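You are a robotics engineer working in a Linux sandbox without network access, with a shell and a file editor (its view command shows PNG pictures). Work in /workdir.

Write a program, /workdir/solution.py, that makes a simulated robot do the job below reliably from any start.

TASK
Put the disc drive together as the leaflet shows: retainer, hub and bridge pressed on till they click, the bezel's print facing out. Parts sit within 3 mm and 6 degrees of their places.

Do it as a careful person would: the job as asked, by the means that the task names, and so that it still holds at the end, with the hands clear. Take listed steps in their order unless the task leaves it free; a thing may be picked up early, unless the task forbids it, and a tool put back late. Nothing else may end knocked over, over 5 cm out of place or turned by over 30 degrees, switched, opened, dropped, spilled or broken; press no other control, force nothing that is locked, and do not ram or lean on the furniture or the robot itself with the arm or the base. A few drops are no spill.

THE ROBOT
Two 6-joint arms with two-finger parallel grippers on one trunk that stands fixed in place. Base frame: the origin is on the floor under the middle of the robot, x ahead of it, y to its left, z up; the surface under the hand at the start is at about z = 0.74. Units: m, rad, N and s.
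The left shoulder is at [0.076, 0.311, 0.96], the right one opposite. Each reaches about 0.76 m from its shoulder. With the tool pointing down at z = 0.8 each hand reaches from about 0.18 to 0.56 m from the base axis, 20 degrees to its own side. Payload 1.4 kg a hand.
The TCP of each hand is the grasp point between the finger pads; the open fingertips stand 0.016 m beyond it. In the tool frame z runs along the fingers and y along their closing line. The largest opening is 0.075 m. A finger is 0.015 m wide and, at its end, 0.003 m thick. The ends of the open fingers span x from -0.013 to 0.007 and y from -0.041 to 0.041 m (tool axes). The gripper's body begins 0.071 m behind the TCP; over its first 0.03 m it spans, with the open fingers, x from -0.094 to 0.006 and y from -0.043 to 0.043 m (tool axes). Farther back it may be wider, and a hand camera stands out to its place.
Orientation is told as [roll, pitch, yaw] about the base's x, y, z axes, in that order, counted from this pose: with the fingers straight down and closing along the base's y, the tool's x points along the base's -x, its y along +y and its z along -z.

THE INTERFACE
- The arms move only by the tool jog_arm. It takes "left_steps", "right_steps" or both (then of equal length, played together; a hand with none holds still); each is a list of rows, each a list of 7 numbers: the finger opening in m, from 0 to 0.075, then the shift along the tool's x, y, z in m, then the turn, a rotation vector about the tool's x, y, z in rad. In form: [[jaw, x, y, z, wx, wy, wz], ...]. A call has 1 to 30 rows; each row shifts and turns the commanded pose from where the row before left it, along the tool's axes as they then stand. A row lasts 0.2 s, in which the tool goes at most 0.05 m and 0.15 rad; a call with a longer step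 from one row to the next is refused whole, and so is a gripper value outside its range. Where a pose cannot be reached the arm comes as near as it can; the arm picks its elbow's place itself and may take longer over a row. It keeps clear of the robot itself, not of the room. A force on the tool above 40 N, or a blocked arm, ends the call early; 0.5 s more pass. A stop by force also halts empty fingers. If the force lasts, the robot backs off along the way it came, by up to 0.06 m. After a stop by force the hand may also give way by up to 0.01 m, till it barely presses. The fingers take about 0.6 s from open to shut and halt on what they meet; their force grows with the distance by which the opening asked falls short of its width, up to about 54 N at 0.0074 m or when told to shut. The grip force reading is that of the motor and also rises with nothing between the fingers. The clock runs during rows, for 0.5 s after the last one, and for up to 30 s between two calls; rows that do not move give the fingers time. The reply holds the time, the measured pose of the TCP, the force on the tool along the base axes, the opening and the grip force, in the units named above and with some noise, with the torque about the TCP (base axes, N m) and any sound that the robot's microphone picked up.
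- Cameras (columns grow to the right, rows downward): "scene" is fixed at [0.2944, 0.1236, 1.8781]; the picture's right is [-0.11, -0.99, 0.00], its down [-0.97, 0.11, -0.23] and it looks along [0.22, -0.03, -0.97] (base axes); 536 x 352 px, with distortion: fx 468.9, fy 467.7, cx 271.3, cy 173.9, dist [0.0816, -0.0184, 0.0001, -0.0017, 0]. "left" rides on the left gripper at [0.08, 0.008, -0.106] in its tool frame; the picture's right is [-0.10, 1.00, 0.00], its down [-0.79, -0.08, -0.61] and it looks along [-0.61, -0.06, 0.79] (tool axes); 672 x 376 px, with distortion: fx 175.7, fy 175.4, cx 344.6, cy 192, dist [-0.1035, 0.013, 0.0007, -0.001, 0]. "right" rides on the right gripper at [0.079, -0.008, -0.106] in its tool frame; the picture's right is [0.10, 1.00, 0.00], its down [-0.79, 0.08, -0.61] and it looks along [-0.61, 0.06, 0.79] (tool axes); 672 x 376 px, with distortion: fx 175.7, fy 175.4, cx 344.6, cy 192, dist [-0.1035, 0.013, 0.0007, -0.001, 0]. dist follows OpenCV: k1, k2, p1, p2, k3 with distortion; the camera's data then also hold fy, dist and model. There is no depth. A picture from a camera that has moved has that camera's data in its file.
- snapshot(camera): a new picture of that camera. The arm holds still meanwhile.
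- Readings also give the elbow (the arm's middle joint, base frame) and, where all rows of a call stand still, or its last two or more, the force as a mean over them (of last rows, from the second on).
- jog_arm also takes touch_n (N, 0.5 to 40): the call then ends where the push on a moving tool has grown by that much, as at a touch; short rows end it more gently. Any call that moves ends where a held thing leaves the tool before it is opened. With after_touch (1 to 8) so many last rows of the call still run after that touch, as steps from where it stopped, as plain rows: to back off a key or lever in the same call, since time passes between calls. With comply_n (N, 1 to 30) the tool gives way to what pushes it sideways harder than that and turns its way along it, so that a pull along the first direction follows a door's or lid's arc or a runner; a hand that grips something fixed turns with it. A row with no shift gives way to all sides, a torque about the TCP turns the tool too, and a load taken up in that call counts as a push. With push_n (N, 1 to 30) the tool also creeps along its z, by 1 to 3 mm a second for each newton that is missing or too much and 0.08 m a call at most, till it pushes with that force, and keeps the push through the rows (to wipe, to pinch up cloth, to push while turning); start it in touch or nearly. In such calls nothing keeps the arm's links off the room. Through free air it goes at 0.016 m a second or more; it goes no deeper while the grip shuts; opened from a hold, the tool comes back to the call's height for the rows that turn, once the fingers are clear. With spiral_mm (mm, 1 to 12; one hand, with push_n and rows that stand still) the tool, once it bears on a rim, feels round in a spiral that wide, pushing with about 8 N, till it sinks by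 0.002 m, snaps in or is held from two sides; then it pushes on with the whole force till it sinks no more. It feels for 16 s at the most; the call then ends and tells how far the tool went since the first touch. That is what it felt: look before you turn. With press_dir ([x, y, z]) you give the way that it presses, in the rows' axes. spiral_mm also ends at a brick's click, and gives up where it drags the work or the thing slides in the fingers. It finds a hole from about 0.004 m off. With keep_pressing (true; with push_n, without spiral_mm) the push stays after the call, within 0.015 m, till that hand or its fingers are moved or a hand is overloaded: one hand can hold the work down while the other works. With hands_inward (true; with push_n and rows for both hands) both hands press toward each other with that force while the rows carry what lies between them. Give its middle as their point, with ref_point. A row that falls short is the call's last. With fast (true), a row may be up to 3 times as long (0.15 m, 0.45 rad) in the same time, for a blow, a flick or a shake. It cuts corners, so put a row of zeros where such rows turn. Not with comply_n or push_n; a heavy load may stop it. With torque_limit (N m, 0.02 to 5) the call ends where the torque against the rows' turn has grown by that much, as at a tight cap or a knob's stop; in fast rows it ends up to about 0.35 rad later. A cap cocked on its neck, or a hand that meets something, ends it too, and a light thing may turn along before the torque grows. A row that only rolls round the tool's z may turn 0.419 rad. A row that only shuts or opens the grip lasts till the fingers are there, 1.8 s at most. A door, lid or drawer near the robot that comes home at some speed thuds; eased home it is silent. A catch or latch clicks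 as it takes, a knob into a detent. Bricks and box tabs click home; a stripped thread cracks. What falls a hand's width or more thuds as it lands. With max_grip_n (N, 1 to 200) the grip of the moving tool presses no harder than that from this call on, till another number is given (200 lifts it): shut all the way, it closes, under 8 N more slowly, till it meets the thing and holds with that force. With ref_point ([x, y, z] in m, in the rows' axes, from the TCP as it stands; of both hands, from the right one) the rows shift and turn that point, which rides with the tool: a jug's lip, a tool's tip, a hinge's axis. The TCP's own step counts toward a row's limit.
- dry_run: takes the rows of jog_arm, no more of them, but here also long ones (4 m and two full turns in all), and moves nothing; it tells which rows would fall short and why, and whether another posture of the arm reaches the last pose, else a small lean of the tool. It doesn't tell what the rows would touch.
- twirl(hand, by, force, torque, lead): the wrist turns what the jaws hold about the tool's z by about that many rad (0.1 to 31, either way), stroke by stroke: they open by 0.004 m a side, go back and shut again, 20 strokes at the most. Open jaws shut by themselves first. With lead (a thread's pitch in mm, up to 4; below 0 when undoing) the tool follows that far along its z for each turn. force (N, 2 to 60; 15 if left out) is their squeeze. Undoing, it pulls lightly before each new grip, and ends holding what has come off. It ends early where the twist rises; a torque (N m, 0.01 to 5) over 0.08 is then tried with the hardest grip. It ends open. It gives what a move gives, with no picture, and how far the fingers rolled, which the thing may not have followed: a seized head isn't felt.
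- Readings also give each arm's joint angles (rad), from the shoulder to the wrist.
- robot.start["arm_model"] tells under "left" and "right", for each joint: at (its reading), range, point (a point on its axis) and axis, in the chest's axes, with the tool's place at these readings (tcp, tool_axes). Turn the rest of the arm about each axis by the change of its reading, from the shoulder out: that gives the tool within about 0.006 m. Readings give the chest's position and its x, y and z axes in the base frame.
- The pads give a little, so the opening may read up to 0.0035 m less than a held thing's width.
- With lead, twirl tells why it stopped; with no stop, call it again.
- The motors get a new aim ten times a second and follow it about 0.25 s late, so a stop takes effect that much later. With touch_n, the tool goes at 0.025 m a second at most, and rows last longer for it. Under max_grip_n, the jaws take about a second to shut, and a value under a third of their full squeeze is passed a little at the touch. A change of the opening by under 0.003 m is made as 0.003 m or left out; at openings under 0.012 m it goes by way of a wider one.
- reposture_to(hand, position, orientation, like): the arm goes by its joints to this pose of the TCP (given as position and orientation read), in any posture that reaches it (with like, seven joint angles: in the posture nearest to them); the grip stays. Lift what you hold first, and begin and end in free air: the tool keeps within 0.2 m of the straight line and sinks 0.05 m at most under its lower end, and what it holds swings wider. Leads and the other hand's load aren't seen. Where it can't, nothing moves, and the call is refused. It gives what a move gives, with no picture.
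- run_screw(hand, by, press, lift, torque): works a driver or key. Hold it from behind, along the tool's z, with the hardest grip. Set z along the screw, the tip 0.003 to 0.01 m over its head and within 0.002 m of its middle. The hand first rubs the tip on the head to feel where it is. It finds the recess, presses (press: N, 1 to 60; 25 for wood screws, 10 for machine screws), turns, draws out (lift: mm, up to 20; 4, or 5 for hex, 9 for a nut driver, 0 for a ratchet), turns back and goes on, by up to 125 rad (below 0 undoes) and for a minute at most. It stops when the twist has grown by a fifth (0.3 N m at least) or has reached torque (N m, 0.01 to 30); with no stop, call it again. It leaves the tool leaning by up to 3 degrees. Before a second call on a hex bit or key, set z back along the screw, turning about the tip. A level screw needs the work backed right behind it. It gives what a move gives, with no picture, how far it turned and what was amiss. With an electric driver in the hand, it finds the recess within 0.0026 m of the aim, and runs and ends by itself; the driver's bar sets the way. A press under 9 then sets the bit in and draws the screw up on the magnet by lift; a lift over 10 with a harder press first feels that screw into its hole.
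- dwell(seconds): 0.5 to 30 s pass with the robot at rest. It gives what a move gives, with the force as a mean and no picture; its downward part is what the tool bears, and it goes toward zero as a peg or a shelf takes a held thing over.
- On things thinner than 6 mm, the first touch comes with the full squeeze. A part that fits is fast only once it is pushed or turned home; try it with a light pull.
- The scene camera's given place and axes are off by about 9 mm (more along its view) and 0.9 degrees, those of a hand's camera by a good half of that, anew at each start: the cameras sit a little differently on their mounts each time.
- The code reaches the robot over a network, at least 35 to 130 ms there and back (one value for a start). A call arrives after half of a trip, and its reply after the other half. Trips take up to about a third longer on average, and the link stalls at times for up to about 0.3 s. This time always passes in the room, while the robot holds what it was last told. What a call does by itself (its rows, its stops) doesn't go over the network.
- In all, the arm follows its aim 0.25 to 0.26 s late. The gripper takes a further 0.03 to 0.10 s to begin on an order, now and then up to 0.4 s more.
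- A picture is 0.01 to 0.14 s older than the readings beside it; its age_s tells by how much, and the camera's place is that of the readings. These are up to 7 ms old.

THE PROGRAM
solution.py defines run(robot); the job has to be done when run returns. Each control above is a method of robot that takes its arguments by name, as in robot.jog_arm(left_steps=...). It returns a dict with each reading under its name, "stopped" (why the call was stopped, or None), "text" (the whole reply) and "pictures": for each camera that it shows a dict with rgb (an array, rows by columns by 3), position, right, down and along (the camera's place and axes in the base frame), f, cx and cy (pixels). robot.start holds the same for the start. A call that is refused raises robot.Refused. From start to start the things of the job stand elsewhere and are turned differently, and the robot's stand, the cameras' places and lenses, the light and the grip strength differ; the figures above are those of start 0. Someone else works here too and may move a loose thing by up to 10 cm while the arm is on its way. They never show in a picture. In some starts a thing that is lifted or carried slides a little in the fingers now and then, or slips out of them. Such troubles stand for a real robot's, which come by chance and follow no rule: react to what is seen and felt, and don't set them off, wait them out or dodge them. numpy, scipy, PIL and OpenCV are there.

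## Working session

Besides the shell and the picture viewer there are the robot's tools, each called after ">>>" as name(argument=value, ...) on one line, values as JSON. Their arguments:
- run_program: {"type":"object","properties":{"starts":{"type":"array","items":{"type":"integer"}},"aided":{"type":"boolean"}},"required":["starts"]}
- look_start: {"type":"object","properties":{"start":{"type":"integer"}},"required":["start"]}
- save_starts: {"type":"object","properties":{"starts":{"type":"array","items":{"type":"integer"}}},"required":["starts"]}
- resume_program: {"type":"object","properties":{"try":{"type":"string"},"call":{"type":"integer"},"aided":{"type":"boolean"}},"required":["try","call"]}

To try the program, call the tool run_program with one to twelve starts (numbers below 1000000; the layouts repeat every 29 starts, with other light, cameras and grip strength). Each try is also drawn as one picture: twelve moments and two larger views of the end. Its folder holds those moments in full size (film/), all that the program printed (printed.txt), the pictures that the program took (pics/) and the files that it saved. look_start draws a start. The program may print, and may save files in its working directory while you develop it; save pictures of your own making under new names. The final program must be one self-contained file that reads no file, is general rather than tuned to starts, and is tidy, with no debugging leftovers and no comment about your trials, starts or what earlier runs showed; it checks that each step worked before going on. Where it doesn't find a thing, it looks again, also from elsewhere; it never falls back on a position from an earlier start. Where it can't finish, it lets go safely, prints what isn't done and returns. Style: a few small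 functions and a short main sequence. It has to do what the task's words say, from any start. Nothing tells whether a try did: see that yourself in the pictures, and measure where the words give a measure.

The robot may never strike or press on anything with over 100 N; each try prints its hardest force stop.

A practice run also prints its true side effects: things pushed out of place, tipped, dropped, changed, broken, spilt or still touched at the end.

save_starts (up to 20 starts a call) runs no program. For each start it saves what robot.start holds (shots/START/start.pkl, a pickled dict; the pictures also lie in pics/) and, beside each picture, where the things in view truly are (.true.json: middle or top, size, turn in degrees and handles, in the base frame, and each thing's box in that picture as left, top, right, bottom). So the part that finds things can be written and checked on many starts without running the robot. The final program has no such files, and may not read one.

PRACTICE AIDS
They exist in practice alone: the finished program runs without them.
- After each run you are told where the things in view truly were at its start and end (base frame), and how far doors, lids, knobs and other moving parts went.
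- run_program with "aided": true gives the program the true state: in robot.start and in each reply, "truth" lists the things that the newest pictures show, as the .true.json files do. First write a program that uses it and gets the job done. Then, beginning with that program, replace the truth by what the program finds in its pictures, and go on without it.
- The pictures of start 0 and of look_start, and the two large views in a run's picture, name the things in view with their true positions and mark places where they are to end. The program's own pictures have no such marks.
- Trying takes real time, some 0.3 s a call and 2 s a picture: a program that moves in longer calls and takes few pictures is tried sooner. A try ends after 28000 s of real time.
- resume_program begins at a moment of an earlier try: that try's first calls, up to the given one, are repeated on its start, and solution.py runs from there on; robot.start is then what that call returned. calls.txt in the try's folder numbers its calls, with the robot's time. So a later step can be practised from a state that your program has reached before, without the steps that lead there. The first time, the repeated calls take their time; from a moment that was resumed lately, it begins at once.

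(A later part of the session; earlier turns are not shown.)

```bash
cd /workdir && python3 - <<'E'
import glob,cv2,numpy as np
T={435:(602,731),436:(829,975),437:(723,863),438:(751,850),439:(728,979),440:(789,919),441:(679,816),442:(581,721),443:(711,809),444:(577,710),445:(717,812),446:(635,755)}
for k,name in enumerate(('m35_dampers.png','m35_hub.png')):
    tiles=[]
    for s,ts in T.items():
        d=f'runs/035_start{s}'
        L=[l.split() for l in open(d+'/calls.txt') if l[0].isdigit()]
        n=next(int(l[0]) for l in L if float(l[1])>ts[k]+1 and l[3]=='snapshot')
        f=glob.glob(f'{d}/pics/{n:03d}_*.png')[0]
        im=cv2.imread(f)[0:260,190:510]
        im=cv2.resize(im,None,fx=1.3,fy=1.3,interpolation=cv2.INTER_CUBIC)
        im=np.uint8(255*(im/255)**0.75)
        cv2.putText(im,str(s),(4,18),0,0.6,(0,255,255),2)
        tiles.append(im)
    cv2.imwrite(name,np.vstack([np.hstack(tiles[i:i+4]) for i in (0,4,8)]))
E
```

```text
Traceback (most recent call last):
  File "<stdin>", line 9, in <module>
IndexError: list index out of range
```

View /workdir/m35_dampers.png

```text
The path /workdir/m35_dampers.png does not exist. Please provide a valid path.
```

View /workdir/m35_hub.png

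```text
The path /workdir/m35_hub.png does not exist. Please provide a valid path.
```

```bash
cd /workdir && ls runs/035_start435/pics | grep png | sort -n | head -14 | tr '\n' ' '; echo; grep snapshot runs/035_start435/calls.txt | head -12 | cut -d' ' -f1 | tr '\n' ' '; echo; grep -c snapshot runs/035_start435/calls.txt;  ls runs/035_start435/pics | grep png | sort -n | tail -5 | tr '\n' ' '; grep snapshot runs/035_start435/calls.txt | tail -5 | cut -d' ' -f1 | tr '\n' ' '
```

```text
000_left.png 000_right.png 000_scene.png 005_left.png 006_left.png 010_left.png 014_left.png 017_left.png 021_left.png 027_right.png 028_right.png 031_right.png 035_right.png 038_right.png 
5 6 9 12 15 18 23 24 27 30 33 36 
312
1244_right.png 1245_right.png 1248_right.png 1253_right.png 1258_right.png 1188 1189 1192 1197 1202 
```

```bash
cd /workdir && python3 - <<'E'
import glob,cv2,os,numpy as np
T={435:(602,731),436:(829,975),437:(723,863),438:(751,850),439:(728,979),440:(789,919),441:(679,816),442:(581,721),443:(711,809),444:(577,710),445:(717,812),446:(635,755)}
for k,name in enumerate(('m35_dampers.png','m35_hub.png')):
    tiles=[]
    for s,ts in T.items():
        d=f'runs/035_start{s}'
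        S=[float(l.split()[1]) for l in open(d+'/calls.txt') if 'snapshot' in l]
        P=sorted(glob.glob(d+'/pics/*.png'),key=lambda f:int(os.path.basename(f).split('_')[0]))[3:]
        assert len(P)==len(S)
        f=P[next(i for i,t in enumerate(S) if t>ts[k]+1)]
        im=cv2.imread(f)[0:260,190:510]
        im=cv2.resize(im,None,fx=1.3,fy=1.3,interpolation=cv2.INTER_CUBIC)
        im=np.uint8(255*(im/255)**0.75)
        cv2.putText(im,str(s),(4,18),0,0.6,(0,255,255),2)
        tiles.append(im)
    cv2.imwrite(name,np.vstack([np.hstack(tiles[i:i+4]) for i in (0,4,8)]))
E
```

```text
(no output)
```

View /workdir/m35_dampers.png

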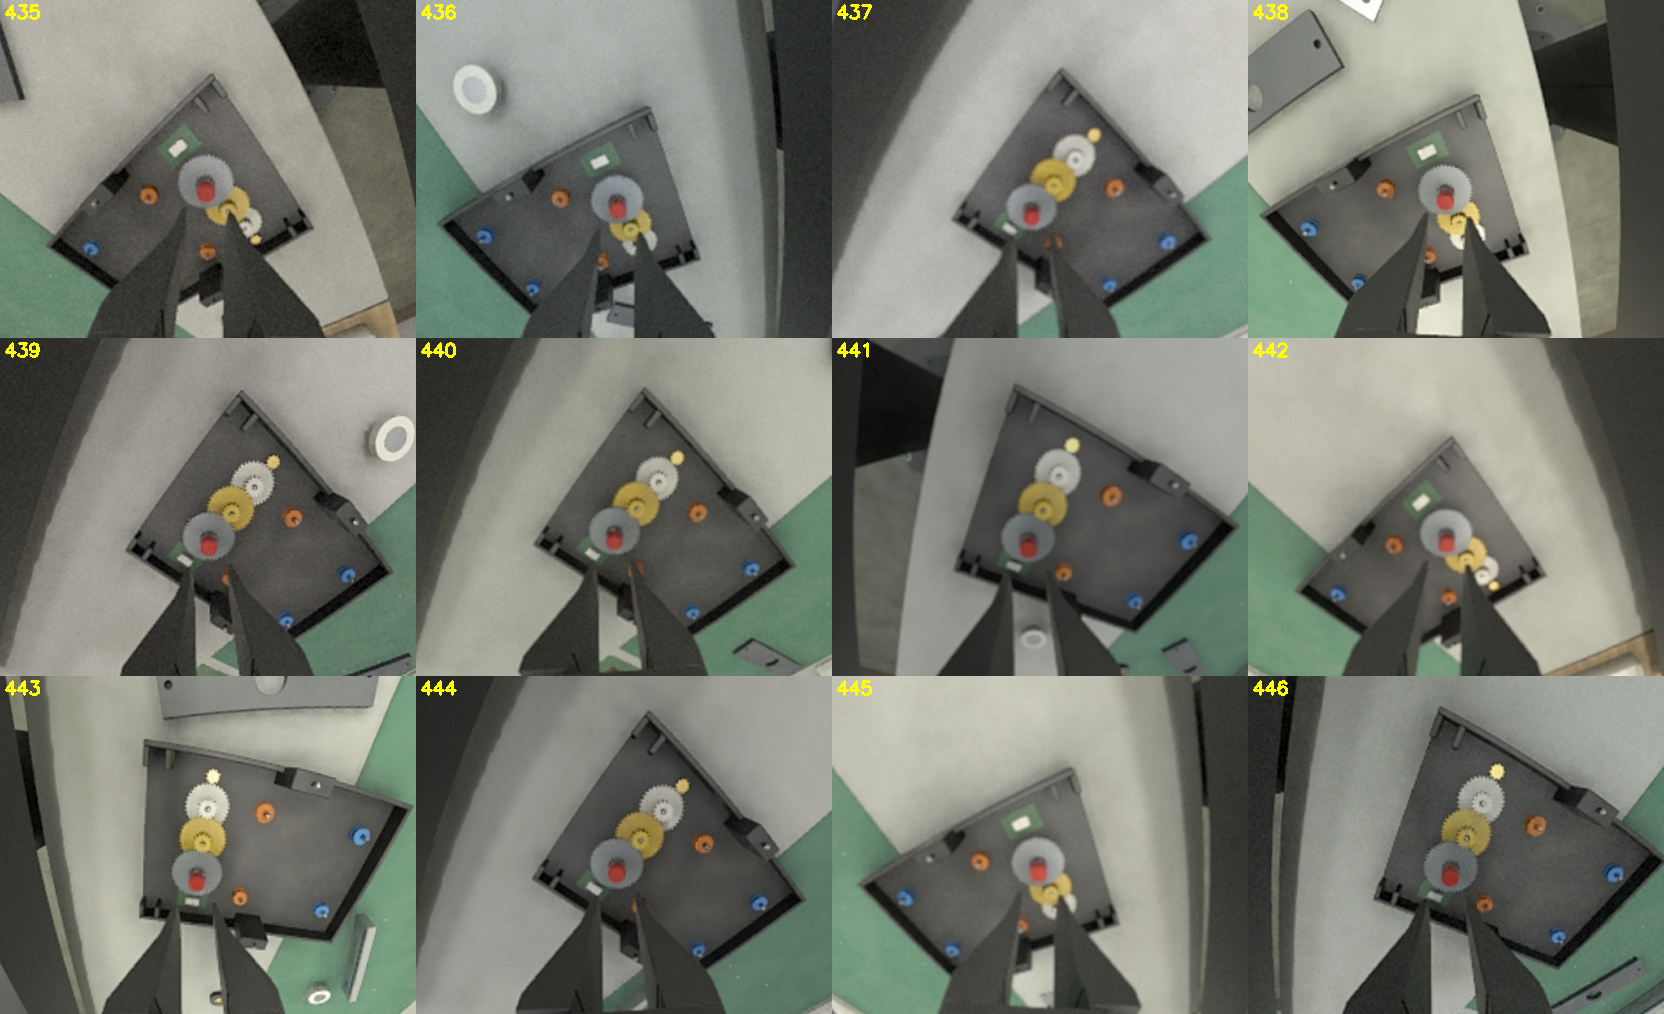

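View /workdir/m35_hub.png

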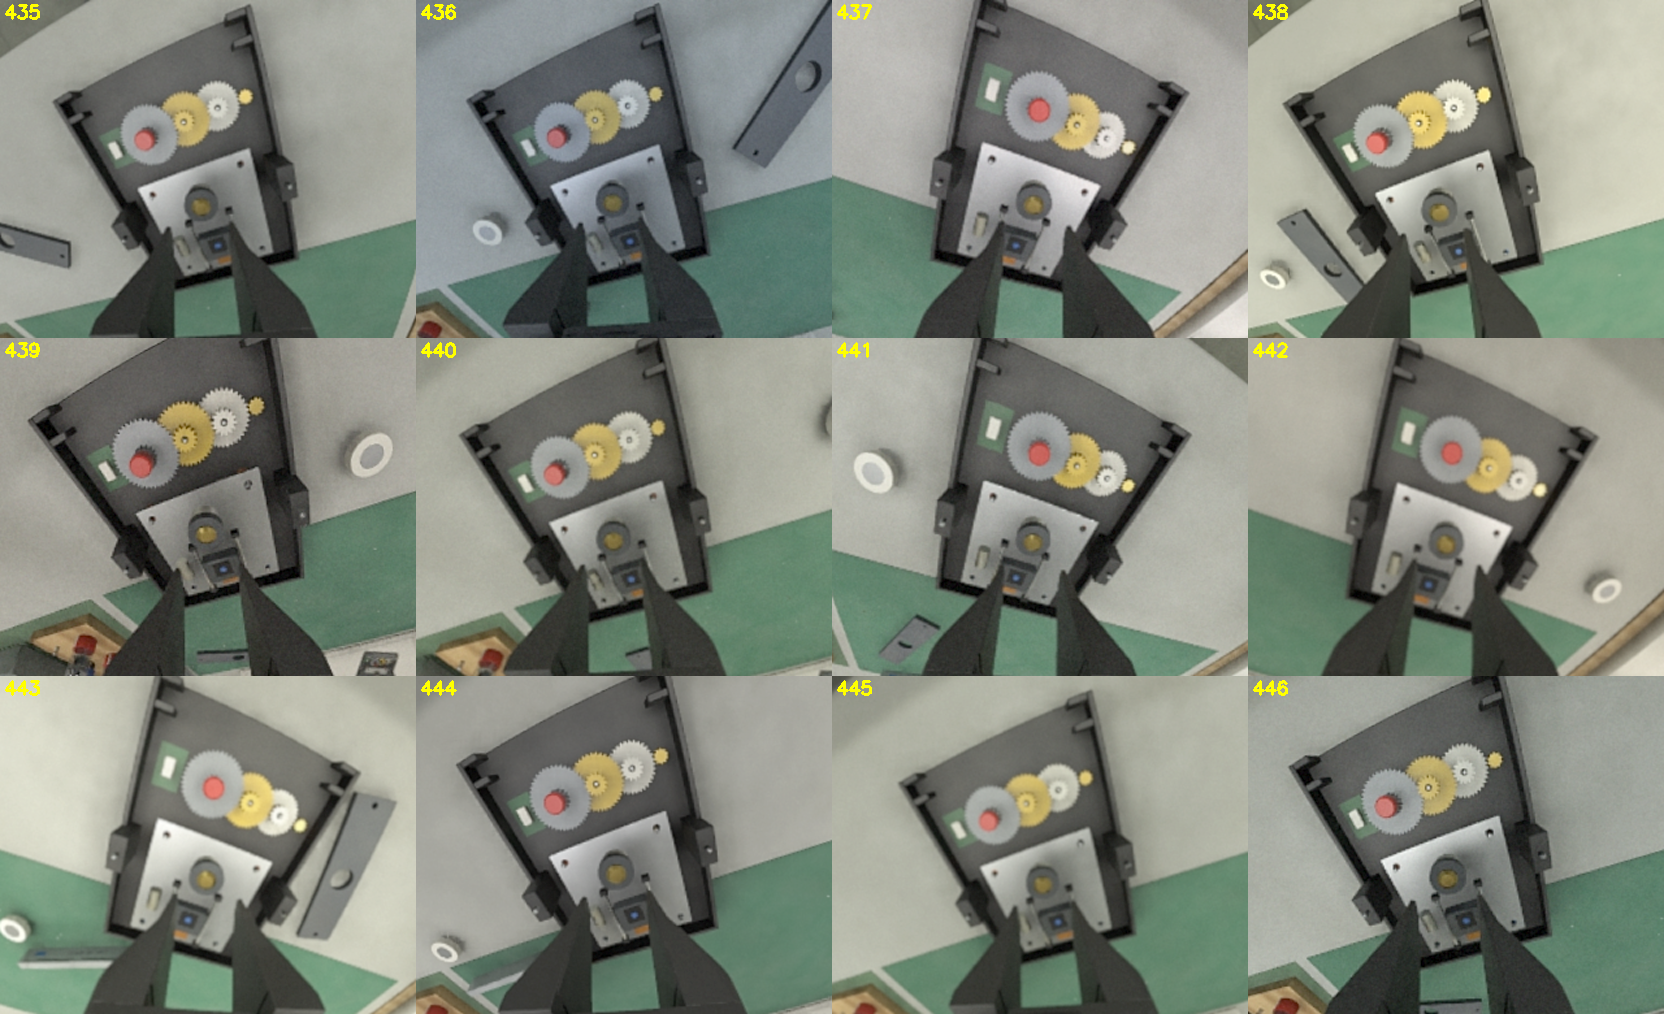

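```bash
cd /workdir && cat > sheet.py <<'E'
import glob,cv2,os,sys,numpy as np
def presses(d):
    ev=[];t0=0
    for l in (l.split() for l in open(d+'/calls.txt') if l[0].isdigit()):
        t=float(l[1])
        if l[3]!='dry_run': ev.append((l[3][0],t-t0,t))
        t0=t
    out=[];i=0
    while i<len(ev)-1:
        n=0;j=i
        while j<len(ev)-1 and ev[j][0]=='j' and ev[j+1][0]=='j' and 1.85<ev[j][1]<2.6 and 0.85<ev[j+1][1]<1.4: n+=1;j+=2
        if n: out.append((int(ev[i][2]),n,ev[j][0]=='j'));i=j
        else: i+=1
    return out
def tile(d,t=None,z=1.0):
    S=[float(l.split()[1]) for l in open(d+'/calls.txt') if 'snapshot' in l]
    P=sorted(glob.glob(d+'/pics/*.png'),key=lambda f:int(os.path.basename(f).split('_')[0]))[3:]
    f=P[-1] if t is None else P[next(i for i,u in enumerate(S) if u>t+1)]
    im=cv2.resize(cv2.imread(f)[0:260,190:510],None,fx=z,fy=z,interpolation=cv2.INTER_CUBIC)
    im=np.uint8(255*(im/255)**0.75); cv2.putText(im,d[-3:],(4,18),0,0.6,(0,255,255),2); return im
def save(name,tiles,w=4):
    tiles=tiles+[0*tiles[0]]*(-len(tiles)%w)
    cv2.imwrite(name,np.vstack([np.hstack(tiles[i:i+w]) for i in range(0,len(tiles),w)]))
E
python3 - <<'E'
from sheet import *
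D=sorted(glob.glob('runs/035_start*'))
save('m35_end.png',[tile(d) for d in D]+[tile(D[0],t) for t in (300,393,672)],5)
E
```

```text
(no output)
```

View /workdir/m35_end.png

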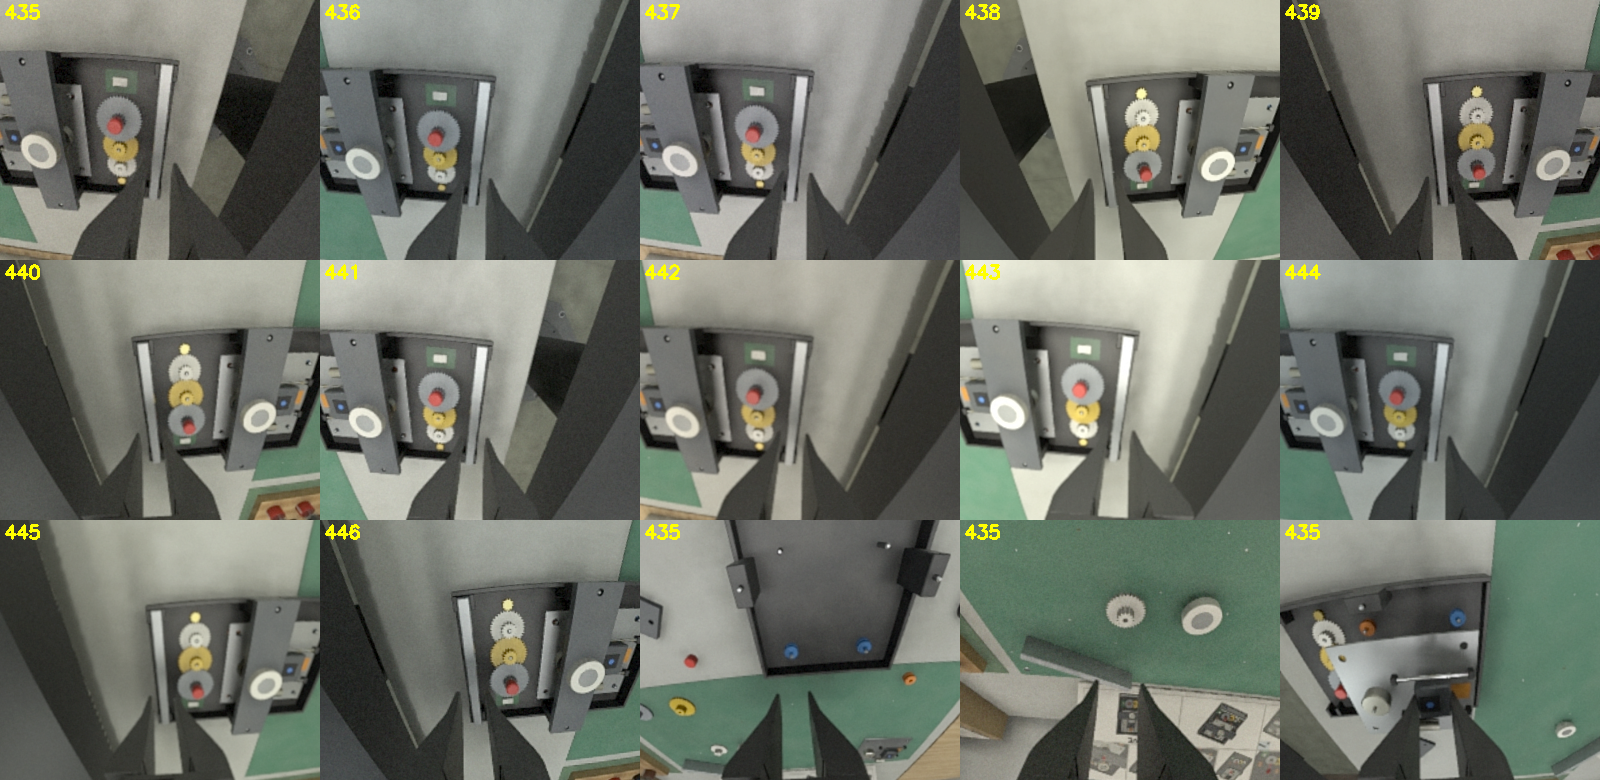

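>>> run_program(starts=[447,448,449,450,451,452,453,454,455,456,457,458])

```text
start 447: the program ran to its end; ended at 1355 s after 1356 calls; force stops 0; side effects: none; picture: runs/036_start447/film.png
truly, at the start (base frame, m): drive frame middle [0.582, -0.063, 0.768], turned -91.0 degrees; orange damper middle [0.372, 0.066, 0.745], turned -67.0 degrees; orange damper middle [0.72, -0.123, 0.747], turned -98.0 degrees; blue damper middle [0.544, 0.04, 0.747], turned -148.0 degrees; blue damper middle [0.485, 0.205, 0.747], turned 19.0 degrees; white gear middle [0.465, -0.197, 0.748], turned 90.0 degrees; yellow gear middle [0.574, -0.358, 0.748], turned 68.0 degrees; grey gear middle [0.564, 0.099, 0.748], turned 98.0 degrees; laser deck middle [0.667, 0.182, 0.752], turned -167.0 degrees; white disc clamp middle [0.386, -0.127, 0.748], turned 42.0 degrees; front bezel middle [0.541, -0.281, 0.755], turned 161.0 degrees; red gear retainer middle [0.423, 0.027, 0.745], turned -141.0 degrees; black spindle hub middle [0.38, 0.214, 0.746], turned 152.0 degrees; clamp bridge middle [0.687, -0.249, 0.745], turned 90.0 degrees; white caddy middle [0.41, 0.395, 0.756], turned -90.0 degrees; small red valve middle [0.504, -0.431, 0.784], turned -82.0 degrees
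truly, at the end (base frame, m): drive frame middle [0.34, -0.004, 0.767], turned -90.0 degrees; orange damper middle [0.33, -0.044, 0.749], turned 27.0 degrees; white gear middle [0.283, 0.031, 0.752], turned -164.0 degrees; yellow gear middle [0.284, 0.006, 0.757], turned -89.0 degrees; grey gear middle [0.284, -0.023, 0.762], turned 60.0 degrees; laser deck middle [0.374, -0.004, 0.766], turned -90.0 degrees; white disc clamp middle [0.345, -0.005, 0.796], turned 58.0 degrees; front bezel middle [0.243, -0.005, 0.758], turned -90.0 degrees; red gear retainer middle [0.284, -0.023, 0.775], turned -148.0 degrees; black spindle hub middle [0.345, -0.004, 0.777], turned 152.0 degrees; clamp bridge middle [0.346, -0.004, 0.791], turned -90.0 degrees; white caddy middle [0.41, 0.395, 0.756], turned -90.0 degrees; small red valve middle [0.504, -0.431, 0.784], turned -82.0 degrees; small red valve middle [0.568, -0.431, 0.784], turned -102.0 degrees; blue can capacitor middle [0.568, -0.495, 0.79], turned -72.0 degrees; red lens brush middle [0.565, 0.555, 0.79], turned 90.0 degrees
white gear: the hand does not settle
bezel: the bezel does not go on

start 448: the program ran to its end; ended at 983 s after 972 calls; force stops 0; side effects: none; picture: runs/036_start448/film.png
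truly, at the start (base frame, m): drive frame middle [0.575, -0.081, 0.768], turned -89.0 degrees; orange damper middle [0.373, -0.018, 0.745], turned -9.0 degrees; orange damper middle [0.272, 0.171, 0.745], turned 136.0 degrees; blue damper middle [0.443, 0.227, 0.747], turned -91.0 degrees; blue damper middle [0.438, 0.121, 0.747], turned -155.0 degrees; white gear middle [0.624, -0.346, 0.748], turned -37.0 degrees; yellow gear middle [0.336, -0.217, 0.747], turned -47.0 degrees; grey gear middle [0.542, -0.25, 0.748], turned -165.0 degrees; laser deck middle [0.597, 0.144, 0.752], turned 62.0 degrees; white disc clamp middle [0.448, -0.244, 0.75], turned -92.0 degrees; front bezel middle [0.683, -0.286, 0.755], turned -96.0 degrees; red gear retainer middle [0.523, 0.036, 0.747], turned -68.0 degrees; black spindle hub middle [0.42, -0.168, 0.748], turned 25.0 degrees; clamp bridge middle [0.312, -0.082, 0.744], turned -11.0 degrees; small red valve middle [0.454, -0.431, 0.784], turned -82.0 degrees; small red valve middle [0.518, -0.431, 0.784], turned -102.0 degrees
truly, at the end (base frame, m): drive frame middle [0.34, -0.005, 0.768], turned -90.0 degrees; orange damper middle [0.33, 0.035, 0.75], turned 105.0 degrees; white gear middle [0.284, 0.032, 0.752], turned -17.0 degrees; yellow gear middle [0.284, 0.005, 0.757], turned 18.0 degrees; grey gear middle [0.284, -0.024, 0.762], turned 14.0 degrees; laser deck middle [0.374, -0.006, 0.767], turned -90.0 degrees; white disc clamp middle [0.345, -0.006, 0.797], turned -62.0 degrees; front bezel middle [0.243, -0.005, 0.758], turned -90.0 degrees; red gear retainer middle [0.284, -0.024, 0.775], turned 156.0 degrees; clamp bridge middle [0.346, -0.005, 0.792], turned 89.0 degrees; small red valve middle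 [0.454, -0.431, 0.784], turned -82.0 degrees; white caddy middle [0.36, 0.395, 0.756], turned -90.0 degrees; small red valve middle [0.518, -0.431, 0.784], turned -102.0 degrees; blue can capacitor middle [0.518, -0.495, 0.79], turned -72.0 degrees; red lens brush middle [0.515, 0.555, 0.79], turned 90.0 degrees; blue can capacitor middle [0.582, -0.431, 0.79], turned -84.0 degrees

start 449: the program ran to its end; ended at 976 s after 1019 calls; force stops 0; side effects: none; picture: runs/036_start449/film.png
truly, at the start (base frame, m): drive frame middle [0.623, 0.005, 0.768], turned -90.0 degrees; orange damper middle [0.427, 0.155, 0.745], turned -157.0 degrees; orange damper middle [0.4, 0.045, 0.745], turned 33.0 degrees; blue damper middle [0.501, 0.284, 0.747], turned 38.0 degrees; blue damper middle [0.483, -0.092, 0.747], turned -40.0 degrees; white gear middle [0.505, 0.143, 0.748], turned 89.0 degrees; yellow gear middle [0.318, -0.209, 0.747], turned 139.0 degrees; grey gear middle [0.383, -0.063, 0.747], turned -41.0 degrees; laser deck middle [0.653, 0.186, 0.752], turned 94.0 degrees; white disc clamp middle [0.442, -0.153, 0.749], turned -2.0 degrees; front bezel middle [0.69, -0.183, 0.755], turned 81.0 degrees; red gear retainer middle [0.552, 0.166, 0.747], turned 56.0 degrees; black spindle hub middle [0.447, 0.278, 0.748], turned 174.0 degrees; clamp bridge middle [0.569, -0.262, 0.745], turned -158.0 degrees; small red valve middle [0.504, -0.381, 0.784], turned -82.0 degrees; white caddy middle [0.41, 0.445, 0.756], turned -90.0 degrees
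truly, at the end (base frame, m): drive frame middle [0.337, 0.007, 0.767], turned -90.0 degrees; orange damper middle [0.327, -0.033, 0.749], turned 80.0 degrees; white gear middle [0.281, 0.043, 0.752], turned 27.0 degrees; yellow gear middle [0.281, 0.017, 0.757], turned -161.0 degrees; grey gear middle [0.281, -0.012, 0.762], turned 5.0 degrees; laser deck middle [0.371, 0.008, 0.766], turned -90.0 degrees; white disc clamp middle [0.343, 0.006, 0.796], turned -16.0 degrees; front bezel middle [0.239, 0.008, 0.758], turned -90.0 degrees; red gear retainer middle [0.281, -0.012, 0.775], turned -94.0 degrees; black spindle hub middle [0.342, 0.008, 0.777], turned -169.0 degrees; clamp bridge middle [0.343, 0.007, 0.791], turned -90.0 degrees; white caddy middle [0.41, 0.445, 0.756], turned -90.0 degrees; small red valve middle [0.504, -0.381, 0.784], turned -82.0 degrees; blue can capacitor middle [0.568, -0.445, 0.79], turned -72.0 degrees; small red valve middle [0.568, -0.381, 0.784], turned -102.0 degrees; red lens brush middle [0.565, 0.605, 0.79], turned 90.0 degrees

start 450: the program ran to its end; ended at 1435 s after 1302 calls; force stops 0; side effects: none; picture: runs/036_start450/film.png
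truly, at the start (base frame, m): drive frame middle [0.548, 0.14, 0.768], turned -90.0 degrees; orange damper middle [0.269, 0.316, 0.745], turned -170.0 degrees; orange damper middle [0.404, 0.225, 0.747], turned -68.0 degrees; blue damper middle [0.478, 0.254, 0.747], turned -162.0 degrees; blue damper middle [0.392, 0.025, 0.745], turned 140.0 degrees; white gear middle [0.416, -0.031, 0.748], turned 158.0 degrees; yellow gear middle [0.306, -0.084, 0.747], turned -118.0 degrees; grey gear middle [0.346, 0.249, 0.747], turned -56.0 degrees; laser deck middle [0.573, 0.346, 0.752], turned 164.0 degrees; white disc clamp middle [0.604, -0.165, 0.749], turned 77.0 degrees; front bezel middle [0.643, -0.031, 0.755], turned -102.0 degrees; red gear retainer middle [0.395, -0.091, 0.746], turned -176.0 degrees; black spindle hub middle [0.339, 0.117, 0.746], turned -169.0 degrees; clamp bridge middle [0.521, -0.048, 0.745], turned 50.0 degrees; small red valve middle [0.454, -0.231, 0.784], turned -82.0 degrees; small red valve middle [0.518, -0.231, 0.784], turned -102.0 degrees
truly, at the end (base frame, m): drive frame middle [0.337, 0.001, 0.768], turned -91.0 degrees; orange damper middle [0.326, -0.039, 0.75], turned -152.0 degrees; white gear middle [0.282, 0.038, 0.752], turned 85.0 degrees; yellow gear middle [0.281, 0.012, 0.757], turned -31.0 degrees; grey gear middle [0.281, -0.017, 0.762], turned -119.0 degrees; laser deck middle [0.372, 0.0, 0.767], turned -91.0 degrees; white disc clamp middle [0.343, 0.002, 0.797], turned 137.0 degrees; front bezel middle [0.24, 0.004, 0.758], turned -91.0 degrees; red gear retainer middle [0.28, -0.017, 0.775], turned -146.0 degrees; clamp bridge middle [0.343, 0.001, 0.792], turned 89.0 degrees; white caddy middle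 [0.36, 0.595, 0.756], turned -90.0 degrees; small red valve middle [0.454, -0.231, 0.784], turned -82.0 degrees; blue can capacitor middle [0.518, -0.295, 0.79], turned -72.0 degrees; amplifier chassis middle [0.55, -0.525, 0.806], turned -90.0 degrees; small red valve middle [0.518, -0.231, 0.784], turned -102.0 degrees; big brown valve middle [0.582, -0.295, 0.803], turned -99.0 degrees
blue damper: the blue damper is not where it was
yellow gear: the yellow gear does not go on

start 451: the program ran to its end; ended at 1094 s after 1144 calls; force stops 0; side effects: none; picture: runs/036_start451/film.png
truly, at the start (base frame, m): drive frame middle [0.553, 0.088, 0.768], turned -86.0 degrees; orange damper middle [0.412, 0.0, 0.747], turned 95.0 degrees; orange damper middle [0.433, 0.347, 0.747], turned 141.0 degrees; blue damper middle [0.289, 0.277, 0.745], turned -69.0 degrees; blue damper middle [0.696, 0.291, 0.747], turned 120.0 degrees; white gear middle [0.369, 0.043, 0.747], turned 73.0 degrees; yellow gear middle [0.499, -0.158, 0.748], turned 53.0 degrees; grey gear middle [0.297, -0.195, 0.747], turned -78.0 degrees; laser deck middle [0.603, 0.255, 0.752], turned 170.0 degrees; white disc clamp middle [0.459, -0.066, 0.75], turned -165.0 degrees; front bezel middle [0.664, -0.102, 0.755], turned -115.0 degrees; red gear retainer middle [0.389, 0.134, 0.745], turned 19.0 degrees; black spindle hub middle [0.471, 0.253, 0.748], turned 137.0 degrees; clamp bridge middle [0.588, -0.128, 0.745], turned -85.0 degrees; small red valve middle [0.454, -0.281, 0.784], turned -82.0 degrees; blue can capacitor middle [0.518, -0.345, 0.79], turned -72.0 degrees
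truly, at the end (base frame, m): drive frame middle [0.343, 0.002, 0.768], turned -91.0 degrees; orange damper middle [0.332, -0.037, 0.75], turned 167.0 degrees; white gear middle [0.288, 0.04, 0.752], turned 41.0 degrees; yellow gear middle [0.288, 0.014, 0.757], turned 117.0 degrees; grey gear middle [0.287, -0.015, 0.762], turned -35.0 degrees; laser deck middle [0.378, 0.002, 0.767], turned -92.0 degrees; white disc clamp middle [0.349, 0.002, 0.797], turned -73.0 degrees; front bezel middle [0.247, 0.005, 0.758], turned -92.0 degrees; red gear retainer middle [0.287, -0.015, 0.775], turned -23.0 degrees; clamp bridge middle [0.349, 0.002, 0.792], turned -91.0 degrees; white caddy middle [0.36, 0.545, 0.756], turned -90.0 degrees; small red valve middle [0.454, -0.281, 0.784], turned -82.0 degrees; blue can capacitor middle [0.518, -0.345, 0.79], turned -72.0 degrees; small red valve middle [0.518, -0.281, 0.784], turned -102.0 degrees; big brown valve middle [0.582, -0.345, 0.803], turned -99.0 degrees; amplifier chassis middle [0.55, -0.575, 0.806], turned -90.0 degrees
deck: stopped in row 10 (left hand): the held thing left the tool; the commanded pose is now the measured one

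start 452: the program ran to its end; ended at 994 s after 1007 calls; force stops 0; side effects: none; picture: runs/036_start452/film.png
truly, at the start (base frame, m): drive frame middle [0.556, -0.037, 0.768], turned -97.0 degrees; orange damper middle [0.389, -0.167, 0.745], turned -77.0 degrees; orange damper middle [0.452, 0.118, 0.747], turned 3.0 degrees; blue damper middle [0.451, 0.191, 0.747], turned 35.0 degrees; blue damper middle [0.351, 0.071, 0.745], turned 104.0 degrees; white gear middle [0.298, -0.332, 0.747], turned -92.0 degrees; yellow gear middle [0.446, -0.206, 0.748], turned 6.0 degrees; grey gear middle [0.431, -0.284, 0.748], turned 1.0 degrees; laser deck middle [0.58, 0.145, 0.752], turned 88.0 degrees; white disc clamp middle [0.45, -0.354, 0.75], turned -157.0 degrees; front bezel middle [0.738, -0.346, 0.755], turned 22.0 degrees; red gear retainer middle [0.646, -0.156, 0.747], turned -132.0 degrees; black spindle hub middle [0.391, -0.043, 0.747], turned 77.0 degrees; clamp bridge middle [0.584, -0.277, 0.745], turned -113.0 degrees; small red valve middle [0.454, -0.431, 0.784], turned -82.0 degrees; small red valve middle [0.518, -0.431, 0.784], turned -102.0 degrees
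truly, at the end (base frame, m): drive frame middle [0.34, 0.004, 0.768], turned -87.0 degrees; orange damper middle [0.332, -0.037, 0.75], turned -14.0 degrees; white gear middle [0.283, 0.037, 0.752], turned -1.0 degrees; yellow gear middle [0.284, 0.011, 0.757], turned 84.0 degrees; grey gear middle [0.285, -0.018, 0.762], turned 76.0 degrees; laser deck middle [0.375, 0.005, 0.767], turned -87.0 degrees; white disc clamp middle [0.345, 0.003, 0.797], turned -155.0 degrees; front bezel middle [0.243, -0.001, 0.758], turned -87.0 degrees; red gear retainer middle [0.285, -0.018, 0.775], turned -128.0 degrees; clamp bridge middle [0.346, 0.004, 0.792], turned 93.0 degrees; small red valve middle [0.454, -0.431, 0.784], turned -82.0 degrees; white caddy middle [0.36, 0.395, 0.756], turned -90.0 degrees; white cartridge fuse middle [0.454, -0.495, 0.757], turned 90.0 degrees; small red valve middle [0.518, -0.431, 0.784], turned -102.0 degrees; blue can capacitor middle [0.518, -0.495, 0.79], turned -72.0 degrees; red lens brush middle [0.515, 0.555, 0.79], turned 90.0 degrees
blue damper: the blue damper is not where it was

start 453: the program ran to its end; ended at 1059 s after 1120 calls; force stops 0; side effects: none; picture: runs/036_start453/film.png
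truly, at the start (base frame, m): drive frame middle [0.535, 0.005, 0.768], turned -92.0 degrees; orange damper middle [0.321, 0.042, 0.745], turned 160.0 degrees; orange damper middle [0.362, 0.065, 0.745], turned 15.0 degrees; blue damper middle [0.606, 0.113, 0.747], turned 26.0 degrees; blue damper middle [0.433, 0.141, 0.747], turned 126.0 degrees; white gear middle [0.642, -0.31, 0.748], turned 71.0 degrees; yellow gear middle [0.42, -0.153, 0.748], turned 86.0 degrees; grey gear middle [0.481, -0.194, 0.748], turned 165.0 degrees; laser deck middle [0.606, 0.223, 0.752], turned 16.0 degrees; white disc clamp middle [0.499, -0.124, 0.75], turned 88.0 degrees; front bezel middle [0.315, -0.172, 0.754], turned -28.0 degrees; red gear retainer middle [0.439, -0.294, 0.747], turned -72.0 degrees; black spindle hub middle [0.37, -0.061, 0.746], turned -153.0 degrees; clamp bridge middle [0.609, -0.199, 0.745], turned -90.0 degrees; small red valve middle [0.454, -0.381, 0.784], turned -82.0 degrees; blue can capacitor middle [0.518, -0.445, 0.79], turned -72.0 degrees
truly, at the end (base frame, m): drive frame middle [0.335, 0.001, 0.768], turned -88.0 degrees; orange damper middle [0.326, -0.039, 0.75], turned 174.0 degrees; white gear middle [0.279, 0.036, 0.752], turned 106.0 degrees; yellow gear middle [0.279, 0.009, 0.757], turned 129.0 degrees; grey gear middle [0.28, -0.02, 0.762], turned -119.0 degrees; laser deck middle [0.37, 0.002, 0.767], turned -88.0 degrees; white disc clamp middle [0.341, 0.001, 0.797], turned 15.0 degrees; front bezel middle [0.239, -0.002, 0.758], turned -88.0 degrees; red gear retainer middle [0.28, -0.019, 0.775], turned -40.0 degrees; black spindle hub middle [0.341, 0.001, 0.778], turned -167.0 degrees; clamp bridge middle [0.341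, 0.001, 0.792], turned -88.0 degrees; small red valve middle [0.454, -0.381, 0.784], turned -82.0 degrees; white caddy middle [0.36, 0.445, 0.756], turned -90.0 degrees; blue can capacitor middle [0.518, -0.445, 0.79], turned -72.0 degrees; small red valve middle [0.518, -0.381, 0.784], turned -102.0 degrees; big brown valve middle [0.582, -0.445, 0.803], turned -99.0 degrees

start 454: the program ran to its end; ended at 1259 s after 1246 calls; force stops 0; side effects: none; picture: runs/036_start454/film.png
truly, at the start (base frame, m): drive frame middle [0.555, 0.106, 0.768], turned -95.0 degrees; orange damper middle [0.464, 0.363, 0.747], turned 128.0 degrees; orange damper middle [0.33, 0.089, 0.745], turned 125.0 degrees; blue damper middle [0.328, 0.245, 0.745], turned -77.0 degrees; blue damper middle [0.583, 0.387, 0.747], turned 71.0 degrees; white gear middle [0.34, -0.031, 0.747], turned -76.0 degrees; yellow gear middle [0.358, -0.164, 0.747], turned -24.0 degrees; grey gear middle [0.431, -0.045, 0.748], turned 119.0 degrees; laser deck middle [0.553, 0.273, 0.752], turned -176.0 degrees; white disc clamp middle [0.297, -0.167, 0.748], turned 83.0 degrees; front bezel middle [0.655, -0.109, 0.755], turned -93.0 degrees; red gear retainer middle [0.701, -0.206, 0.747], turned 65.0 degrees; black spindle hub middle [0.368, 0.326, 0.746], turned 42.0 degrees; clamp bridge middle [0.6, -0.15, 0.745], turned -85.0 degrees; small red valve middle [0.454, -0.281, 0.784], turned -82.0 degrees; blue can capacitor middle [0.518, -0.345, 0.79], turned -72.0 degrees
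truly, at the end (base frame, m): drive frame middle [0.333, 0.01, 0.768], turned -88.0 degrees; orange damper middle [0.324, -0.03, 0.75], turned 67.0 degrees; white gear middle [0.275, 0.044, 0.752], turned -108.0 degrees; yellow gear middle [0.277, 0.018, 0.757], turned 27.0 degrees; grey gear middle [0.277, -0.011, 0.762], turned 78.0 degrees; laser deck middle [0.367, 0.012, 0.767], turned -88.0 degrees; white disc clamp middle [0.339, 0.01, 0.797], turned 100.0 degrees; front bezel middle [0.236, 0.006, 0.758], turned -87.0 degrees; red gear retainer middle [0.277, -0.011, 0.775], turned 54.0 degrees; black spindle hub middle [0.338, 0.011, 0.778], turned 29.0 degrees; clamp bridge middle [0.338, 0.01, 0.792], turned -88.0 degrees; white caddy middle [0.36, 0.545, 0.756], turned -90.0 degrees; small red valve middle [0.454, -0.281, 0.784], turned -82.0 degrees; blue can capacitor middle [0.518, -0.345, 0.79], turned -72.0 degrees; small red valve middle [0.518, -0.281, 0.784], turned -102.0 degrees; big brown valve middle [0.582, -0.345, 0.803], turned -99.0 degrees
bezel: the bezel does not go home

start 455: the program ran to its end; ended at 1097 s after 1120 calls; force stops 0; side effects: none; picture: runs/036_start455/film.png
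truly, at the start (base frame, m): drive frame middle [0.611, -0.095, 0.768], turned -90.0 degrees; orange damper middle [0.545, 0.044, 0.747], turned -63.0 degrees; orange damper middle [0.396, -0.14, 0.745], turned 4.0 degrees; blue damper middle [0.536, 0.116, 0.747], turned -11.0 degrees; blue damper middle [0.417, -0.054, 0.745], turned -54.0 degrees; white gear middle [0.579, -0.288, 0.748], turned -126.0 degrees; yellow gear middle [0.451, -0.169, 0.748], turned -69.0 degrees; grey gear middle [0.526, -0.373, 0.748], turned -176.0 degrees; laser deck middle [0.65, 0.112, 0.752], turned 2.0 degrees; white disc clamp middle [0.555, -0.217, 0.75], turned -7.0 degrees; front bezel middle [0.749, -0.334, 0.755], turned -72.0 degrees; red gear retainer middle [0.728, -0.24, 0.747], turned 35.0 degrees; black spindle hub middle [0.462, 0.168, 0.748], turned 176.0 degrees; clamp bridge middle [0.365, -0.338, 0.744], turned -6.0 degrees; white caddy middle [0.41, 0.345, 0.756], turned -90.0 degrees; small red valve middle [0.504, -0.481, 0.784], turned -82.0 degrees
truly, at the end (base frame, m): drive frame middle [0.34, -0.005, 0.767], turned -90.0 degrees; orange damper middle [0.33, -0.045, 0.749], turned 50.0 degrees; white gear middle [0.283, 0.031, 0.752], turned 53.0 degrees; yellow gear middle [0.284, 0.005, 0.757], turned -23.0 degrees; grey gear middle [0.284, -0.024, 0.762], turned -117.0 degrees; laser deck middle [0.374, -0.004, 0.766], turned -90.0 degrees; white disc clamp middle [0.346, -0.005, 0.796], turned 37.0 degrees; front bezel middle [0.243, -0.006, 0.758], turned -90.0 degrees; red gear retainer middle [0.284, -0.024, 0.775], turned 65.0 degrees; black spindle hub middle [0.345, -0.004, 0.777], turned 147.0 degrees; clamp bridge middle [0.346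, -0.004, 0.791], turned 91.0 degrees; white caddy middle [0.41, 0.345, 0.756], turned -90.0 degrees; small red valve middle [0.504, -0.481, 0.784], turned -82.0 degrees; small red valve middle [0.568, -0.481, 0.784], turned -102.0 degrees; red lens brush middle [0.565, 0.505, 0.79], turned 90.0 degrees; blue can capacitor middle [0.568, -0.545, 0.79], turned -72.0 degrees
deck: stopped in row 6 (left hand): the held thing left the tool; the commanded pose is now the measured one

start 456: the program ran to its end; ended at 1248 s after 1156 calls; force stops 1, the hardest at 40 N; side effects: none; picture: runs/036_start456/film.png
truly, at the start (base frame, m): drive frame middle [0.559, 0.014, 0.768], turned -89.0 degrees; orange damper middle [0.447, 0.143, 0.747], turned 169.0 degrees; orange damper middle [0.374, 0.02, 0.745], turned 62.0 degrees; blue damper middle [0.405, 0.07, 0.747], turned -8.0 degrees; blue damper middle [0.438, 0.247, 0.747], turned 177.0 degrees; white gear middle [0.418, -0.14, 0.748], turned -120.0 degrees; yellow gear middle [0.598, -0.239, 0.748], turned -174.0 degrees; grey gear middle [0.333, -0.169, 0.747], turned -32.0 degrees; laser deck middle [0.578, 0.265, 0.752], turned 39.0 degrees; white disc clamp middle [0.394, 0.118, 0.749], turned -163.0 degrees; front bezel middle [0.66, -0.21, 0.755], turned -91.0 degrees; red gear retainer middle [0.318, 0.057, 0.745], turned -140.0 degrees; black spindle hub middle [0.587, 0.136, 0.748], turned 170.0 degrees; clamp bridge middle [0.504, -0.197, 0.745], turned 107.0 degrees; small red valve middle [0.454, -0.331, 0.784], turned -82.0 degrees; blue can capacitor middle [0.518, -0.395, 0.79], turned -72.0 degrees
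truly, at the end (base frame, m): drive frame middle [0.336, 0.01, 0.768], turned -90.0 degrees; orange damper middle [0.326, -0.03, 0.75], turned 165.0 degrees; white gear middle [0.28, 0.046, 0.752], turned -60.0 degrees; yellow gear middle [0.28, 0.02, 0.757], turned -115.0 degrees; grey gear middle [0.28, -0.009, 0.762], turned 13.0 degrees; laser deck middle [0.37, 0.01, 0.767], turned -90.0 degrees; white disc clamp middle [0.341, 0.011, 0.797], turned 79.0 degrees; front bezel middle [0.239, 0.009, 0.758], turned -89.0 degrees; red gear retainer middle [0.28, -0.009, 0.775], turned -154.0 degrees; clamp bridge middle [0.342, 0.01, 0.792], turned -90.0 degrees; white caddy middle [0.36, 0.495, 0.756], turned -90.0 degrees; small red valve middle [0.454, -0.331, 0.784], turned -82.0 degrees; blue can capacitor middle [0.518, -0.395, 0.79], turned -72.0 degrees; small red valve middle [0.518, -0.331, 0.784], turned -102.0 degrees; big brown valve middle [0.582, -0.395, 0.803], turned -99.0 degrees; blue can capacitor middle [0.582, -0.331, 0.79], turned -84.0 degrees
bezel: the bezel does not go home

start 457: the program ran to its end; ended at 1242 s after 1209 calls; force stops 0; side effects: none; picture: runs/036_start457/film.png
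truly, at the start (base frame, m): drive frame middle [0.595, -0.025, 0.768], turned -80.0 degrees; orange damper middle [0.394, 0.127, 0.745], turned 96.0 degrees; orange damper middle [0.558, 0.102, 0.747], turned 114.0 degrees; blue damper middle [0.424, 0.21, 0.745], turned -116.0 degrees; blue damper middle [0.345, 0.246, 0.745], turned 158.0 degrees; white gear middle [0.421, -0.115, 0.747], turned 164.0 degrees; yellow gear middle [0.323, -0.227, 0.747], turned 167.0 degrees; grey gear middle [0.422, -0.002, 0.747], turned 115.0 degrees; laser deck middle [0.644, 0.201, 0.752], turned 111.0 degrees; white disc clamp middle [0.333, -0.318, 0.748], turned 57.0 degrees; front bezel middle [0.508, -0.184, 0.755], turned -3.0 degrees; red gear retainer middle [0.528, -0.328, 0.747], turned 128.0 degrees; black spindle hub middle [0.496, 0.212, 0.748], turned 55.0 degrees; clamp bridge middle [0.685, -0.236, 0.745], turned 91.0 degrees; small red valve middle [0.504, -0.381, 0.784], turned -82.0 degrees; blue can capacitor middle [0.568, -0.445, 0.79], turned -72.0 degrees
truly, at the end (base frame, m): drive frame middle [0.338, 0.006, 0.767], turned -89.0 degrees; orange damper middle [0.329, -0.034, 0.749], turned 121.0 degrees; blue damper middle [0.418, 0.047, 0.749], turned 32.0 degrees; white gear middle [0.282, 0.041, 0.752], turned -136.0 degrees; yellow gear middle [0.282, 0.015, 0.757], turned -133.0 degrees; grey gear middle [0.283, -0.014, 0.762], turned 59.0 degrees; laser deck middle [0.373, 0.007, 0.766], turned -89.0 degrees; white disc clamp middle [0.345, 0.005, 0.796], turned 103.0 degrees; front bezel middle [0.241, 0.003, 0.758], turned -89.0 degrees; red gear retainer middle [0.283, -0.014, 0.775], turned -171.0 degrees; black spindle hub middle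 [0.344, 0.007, 0.777], turned 57.0 degrees; clamp bridge middle [0.344, 0.006, 0.791], turned 91.0 degrees; white caddy middle [0.41, 0.445, 0.756], turned -90.0 degrees; small red valve middle [0.504, -0.381, 0.784], turned -82.0 degrees; blue can capacitor middle [0.568, -0.445, 0.79], turned -72.0 degrees; small red valve middle [0.568, -0.381, 0.784], turned -102.0 degrees
blue damper: the grey gear is not where it was
bezel: the bezel does not go home

start 458: the program ran to its end; ended at 1572 s after 1509 calls; force stops 0; side effects: none; picture: runs/036_start458/film.png
truly, at the start (base frame, m): drive frame middle [0.554, 0.027, 0.768], turned -88.0 degrees; orange damper middle [0.531, 0.298, 0.747], turned 136.0 degrees; orange damper middle [0.388, 0.327, 0.745], turned -48.0 degrees; blue damper middle [0.44, 0.261, 0.747], turned 108.0 degrees; blue damper middle [0.386, 0.027, 0.745], turned 2.0 degrees; white gear middle [0.339, 0.078, 0.747], turned -107.0 degrees; yellow gear middle [0.363, -0.028, 0.747], turned -111.0 degrees; grey gear middle [0.497, -0.162, 0.748], turned 176.0 degrees; laser deck middle [0.593, 0.196, 0.752], turned -134.0 degrees; white disc clamp middle [0.48, 0.151, 0.75], turned -103.0 degrees; front bezel middle [0.745, -0.232, 0.755], turned 170.0 degrees; red gear retainer middle [0.312, 0.025, 0.745], turned 168.0 degrees; black spindle hub middle [0.611, 0.311, 0.748], turned 6.0 degrees; clamp bridge middle [0.584, -0.183, 0.745], turned -90.0 degrees; white caddy middle [0.36, 0.495, 0.756], turned -90.0 degrees; small red valve middle [0.454, -0.331, 0.784], turned -82.0 degrees
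truly, at the end (base frame, m): drive frame middle [0.338, 0.0, 0.768], turned -87.0 degrees; orange damper middle [0.33, -0.04, 0.75], turned 150.0 degrees; white gear middle [0.281, 0.034, 0.752], turned -148.0 degrees; yellow gear middle [0.282, 0.008, 0.757], turned -146.0 degrees; grey gear middle [0.284, -0.021, 0.762], turned -118.0 degrees; laser deck middle [0.373, 0.001, 0.767], turned -87.0 degrees; white disc clamp middle [0.344, 0.002, 0.797], turned -130.0 degrees; front bezel middle [0.241, -0.004, 0.758], turned -87.0 degrees; red gear retainer middle [0.283, -0.021, 0.775], turned 154.0 degrees; black spindle hub middle [0.344, 0.0, 0.778], turned -66.0 degrees; clamp bridge middle [0.344, 0.001, 0.792], turned -87.0 degrees; white caddy middle [0.36, 0.495, 0.756], turned -90.0 degrees; small red valve middle [0.454, -0.331, 0.784], turned -82.0 degrees; blue can capacitor middle [0.518, -0.395, 0.79], turned -72.0 degrees; small red valve middle [0.518, -0.331, 0.784], turned -102.0 degrees; big brown valve middle [0.582, -0.395, 0.803], turned -99.0 degrees
deck: the fingers land on the deck
bezel: the bezel does not go home
bezel: the bezel does not go home
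```

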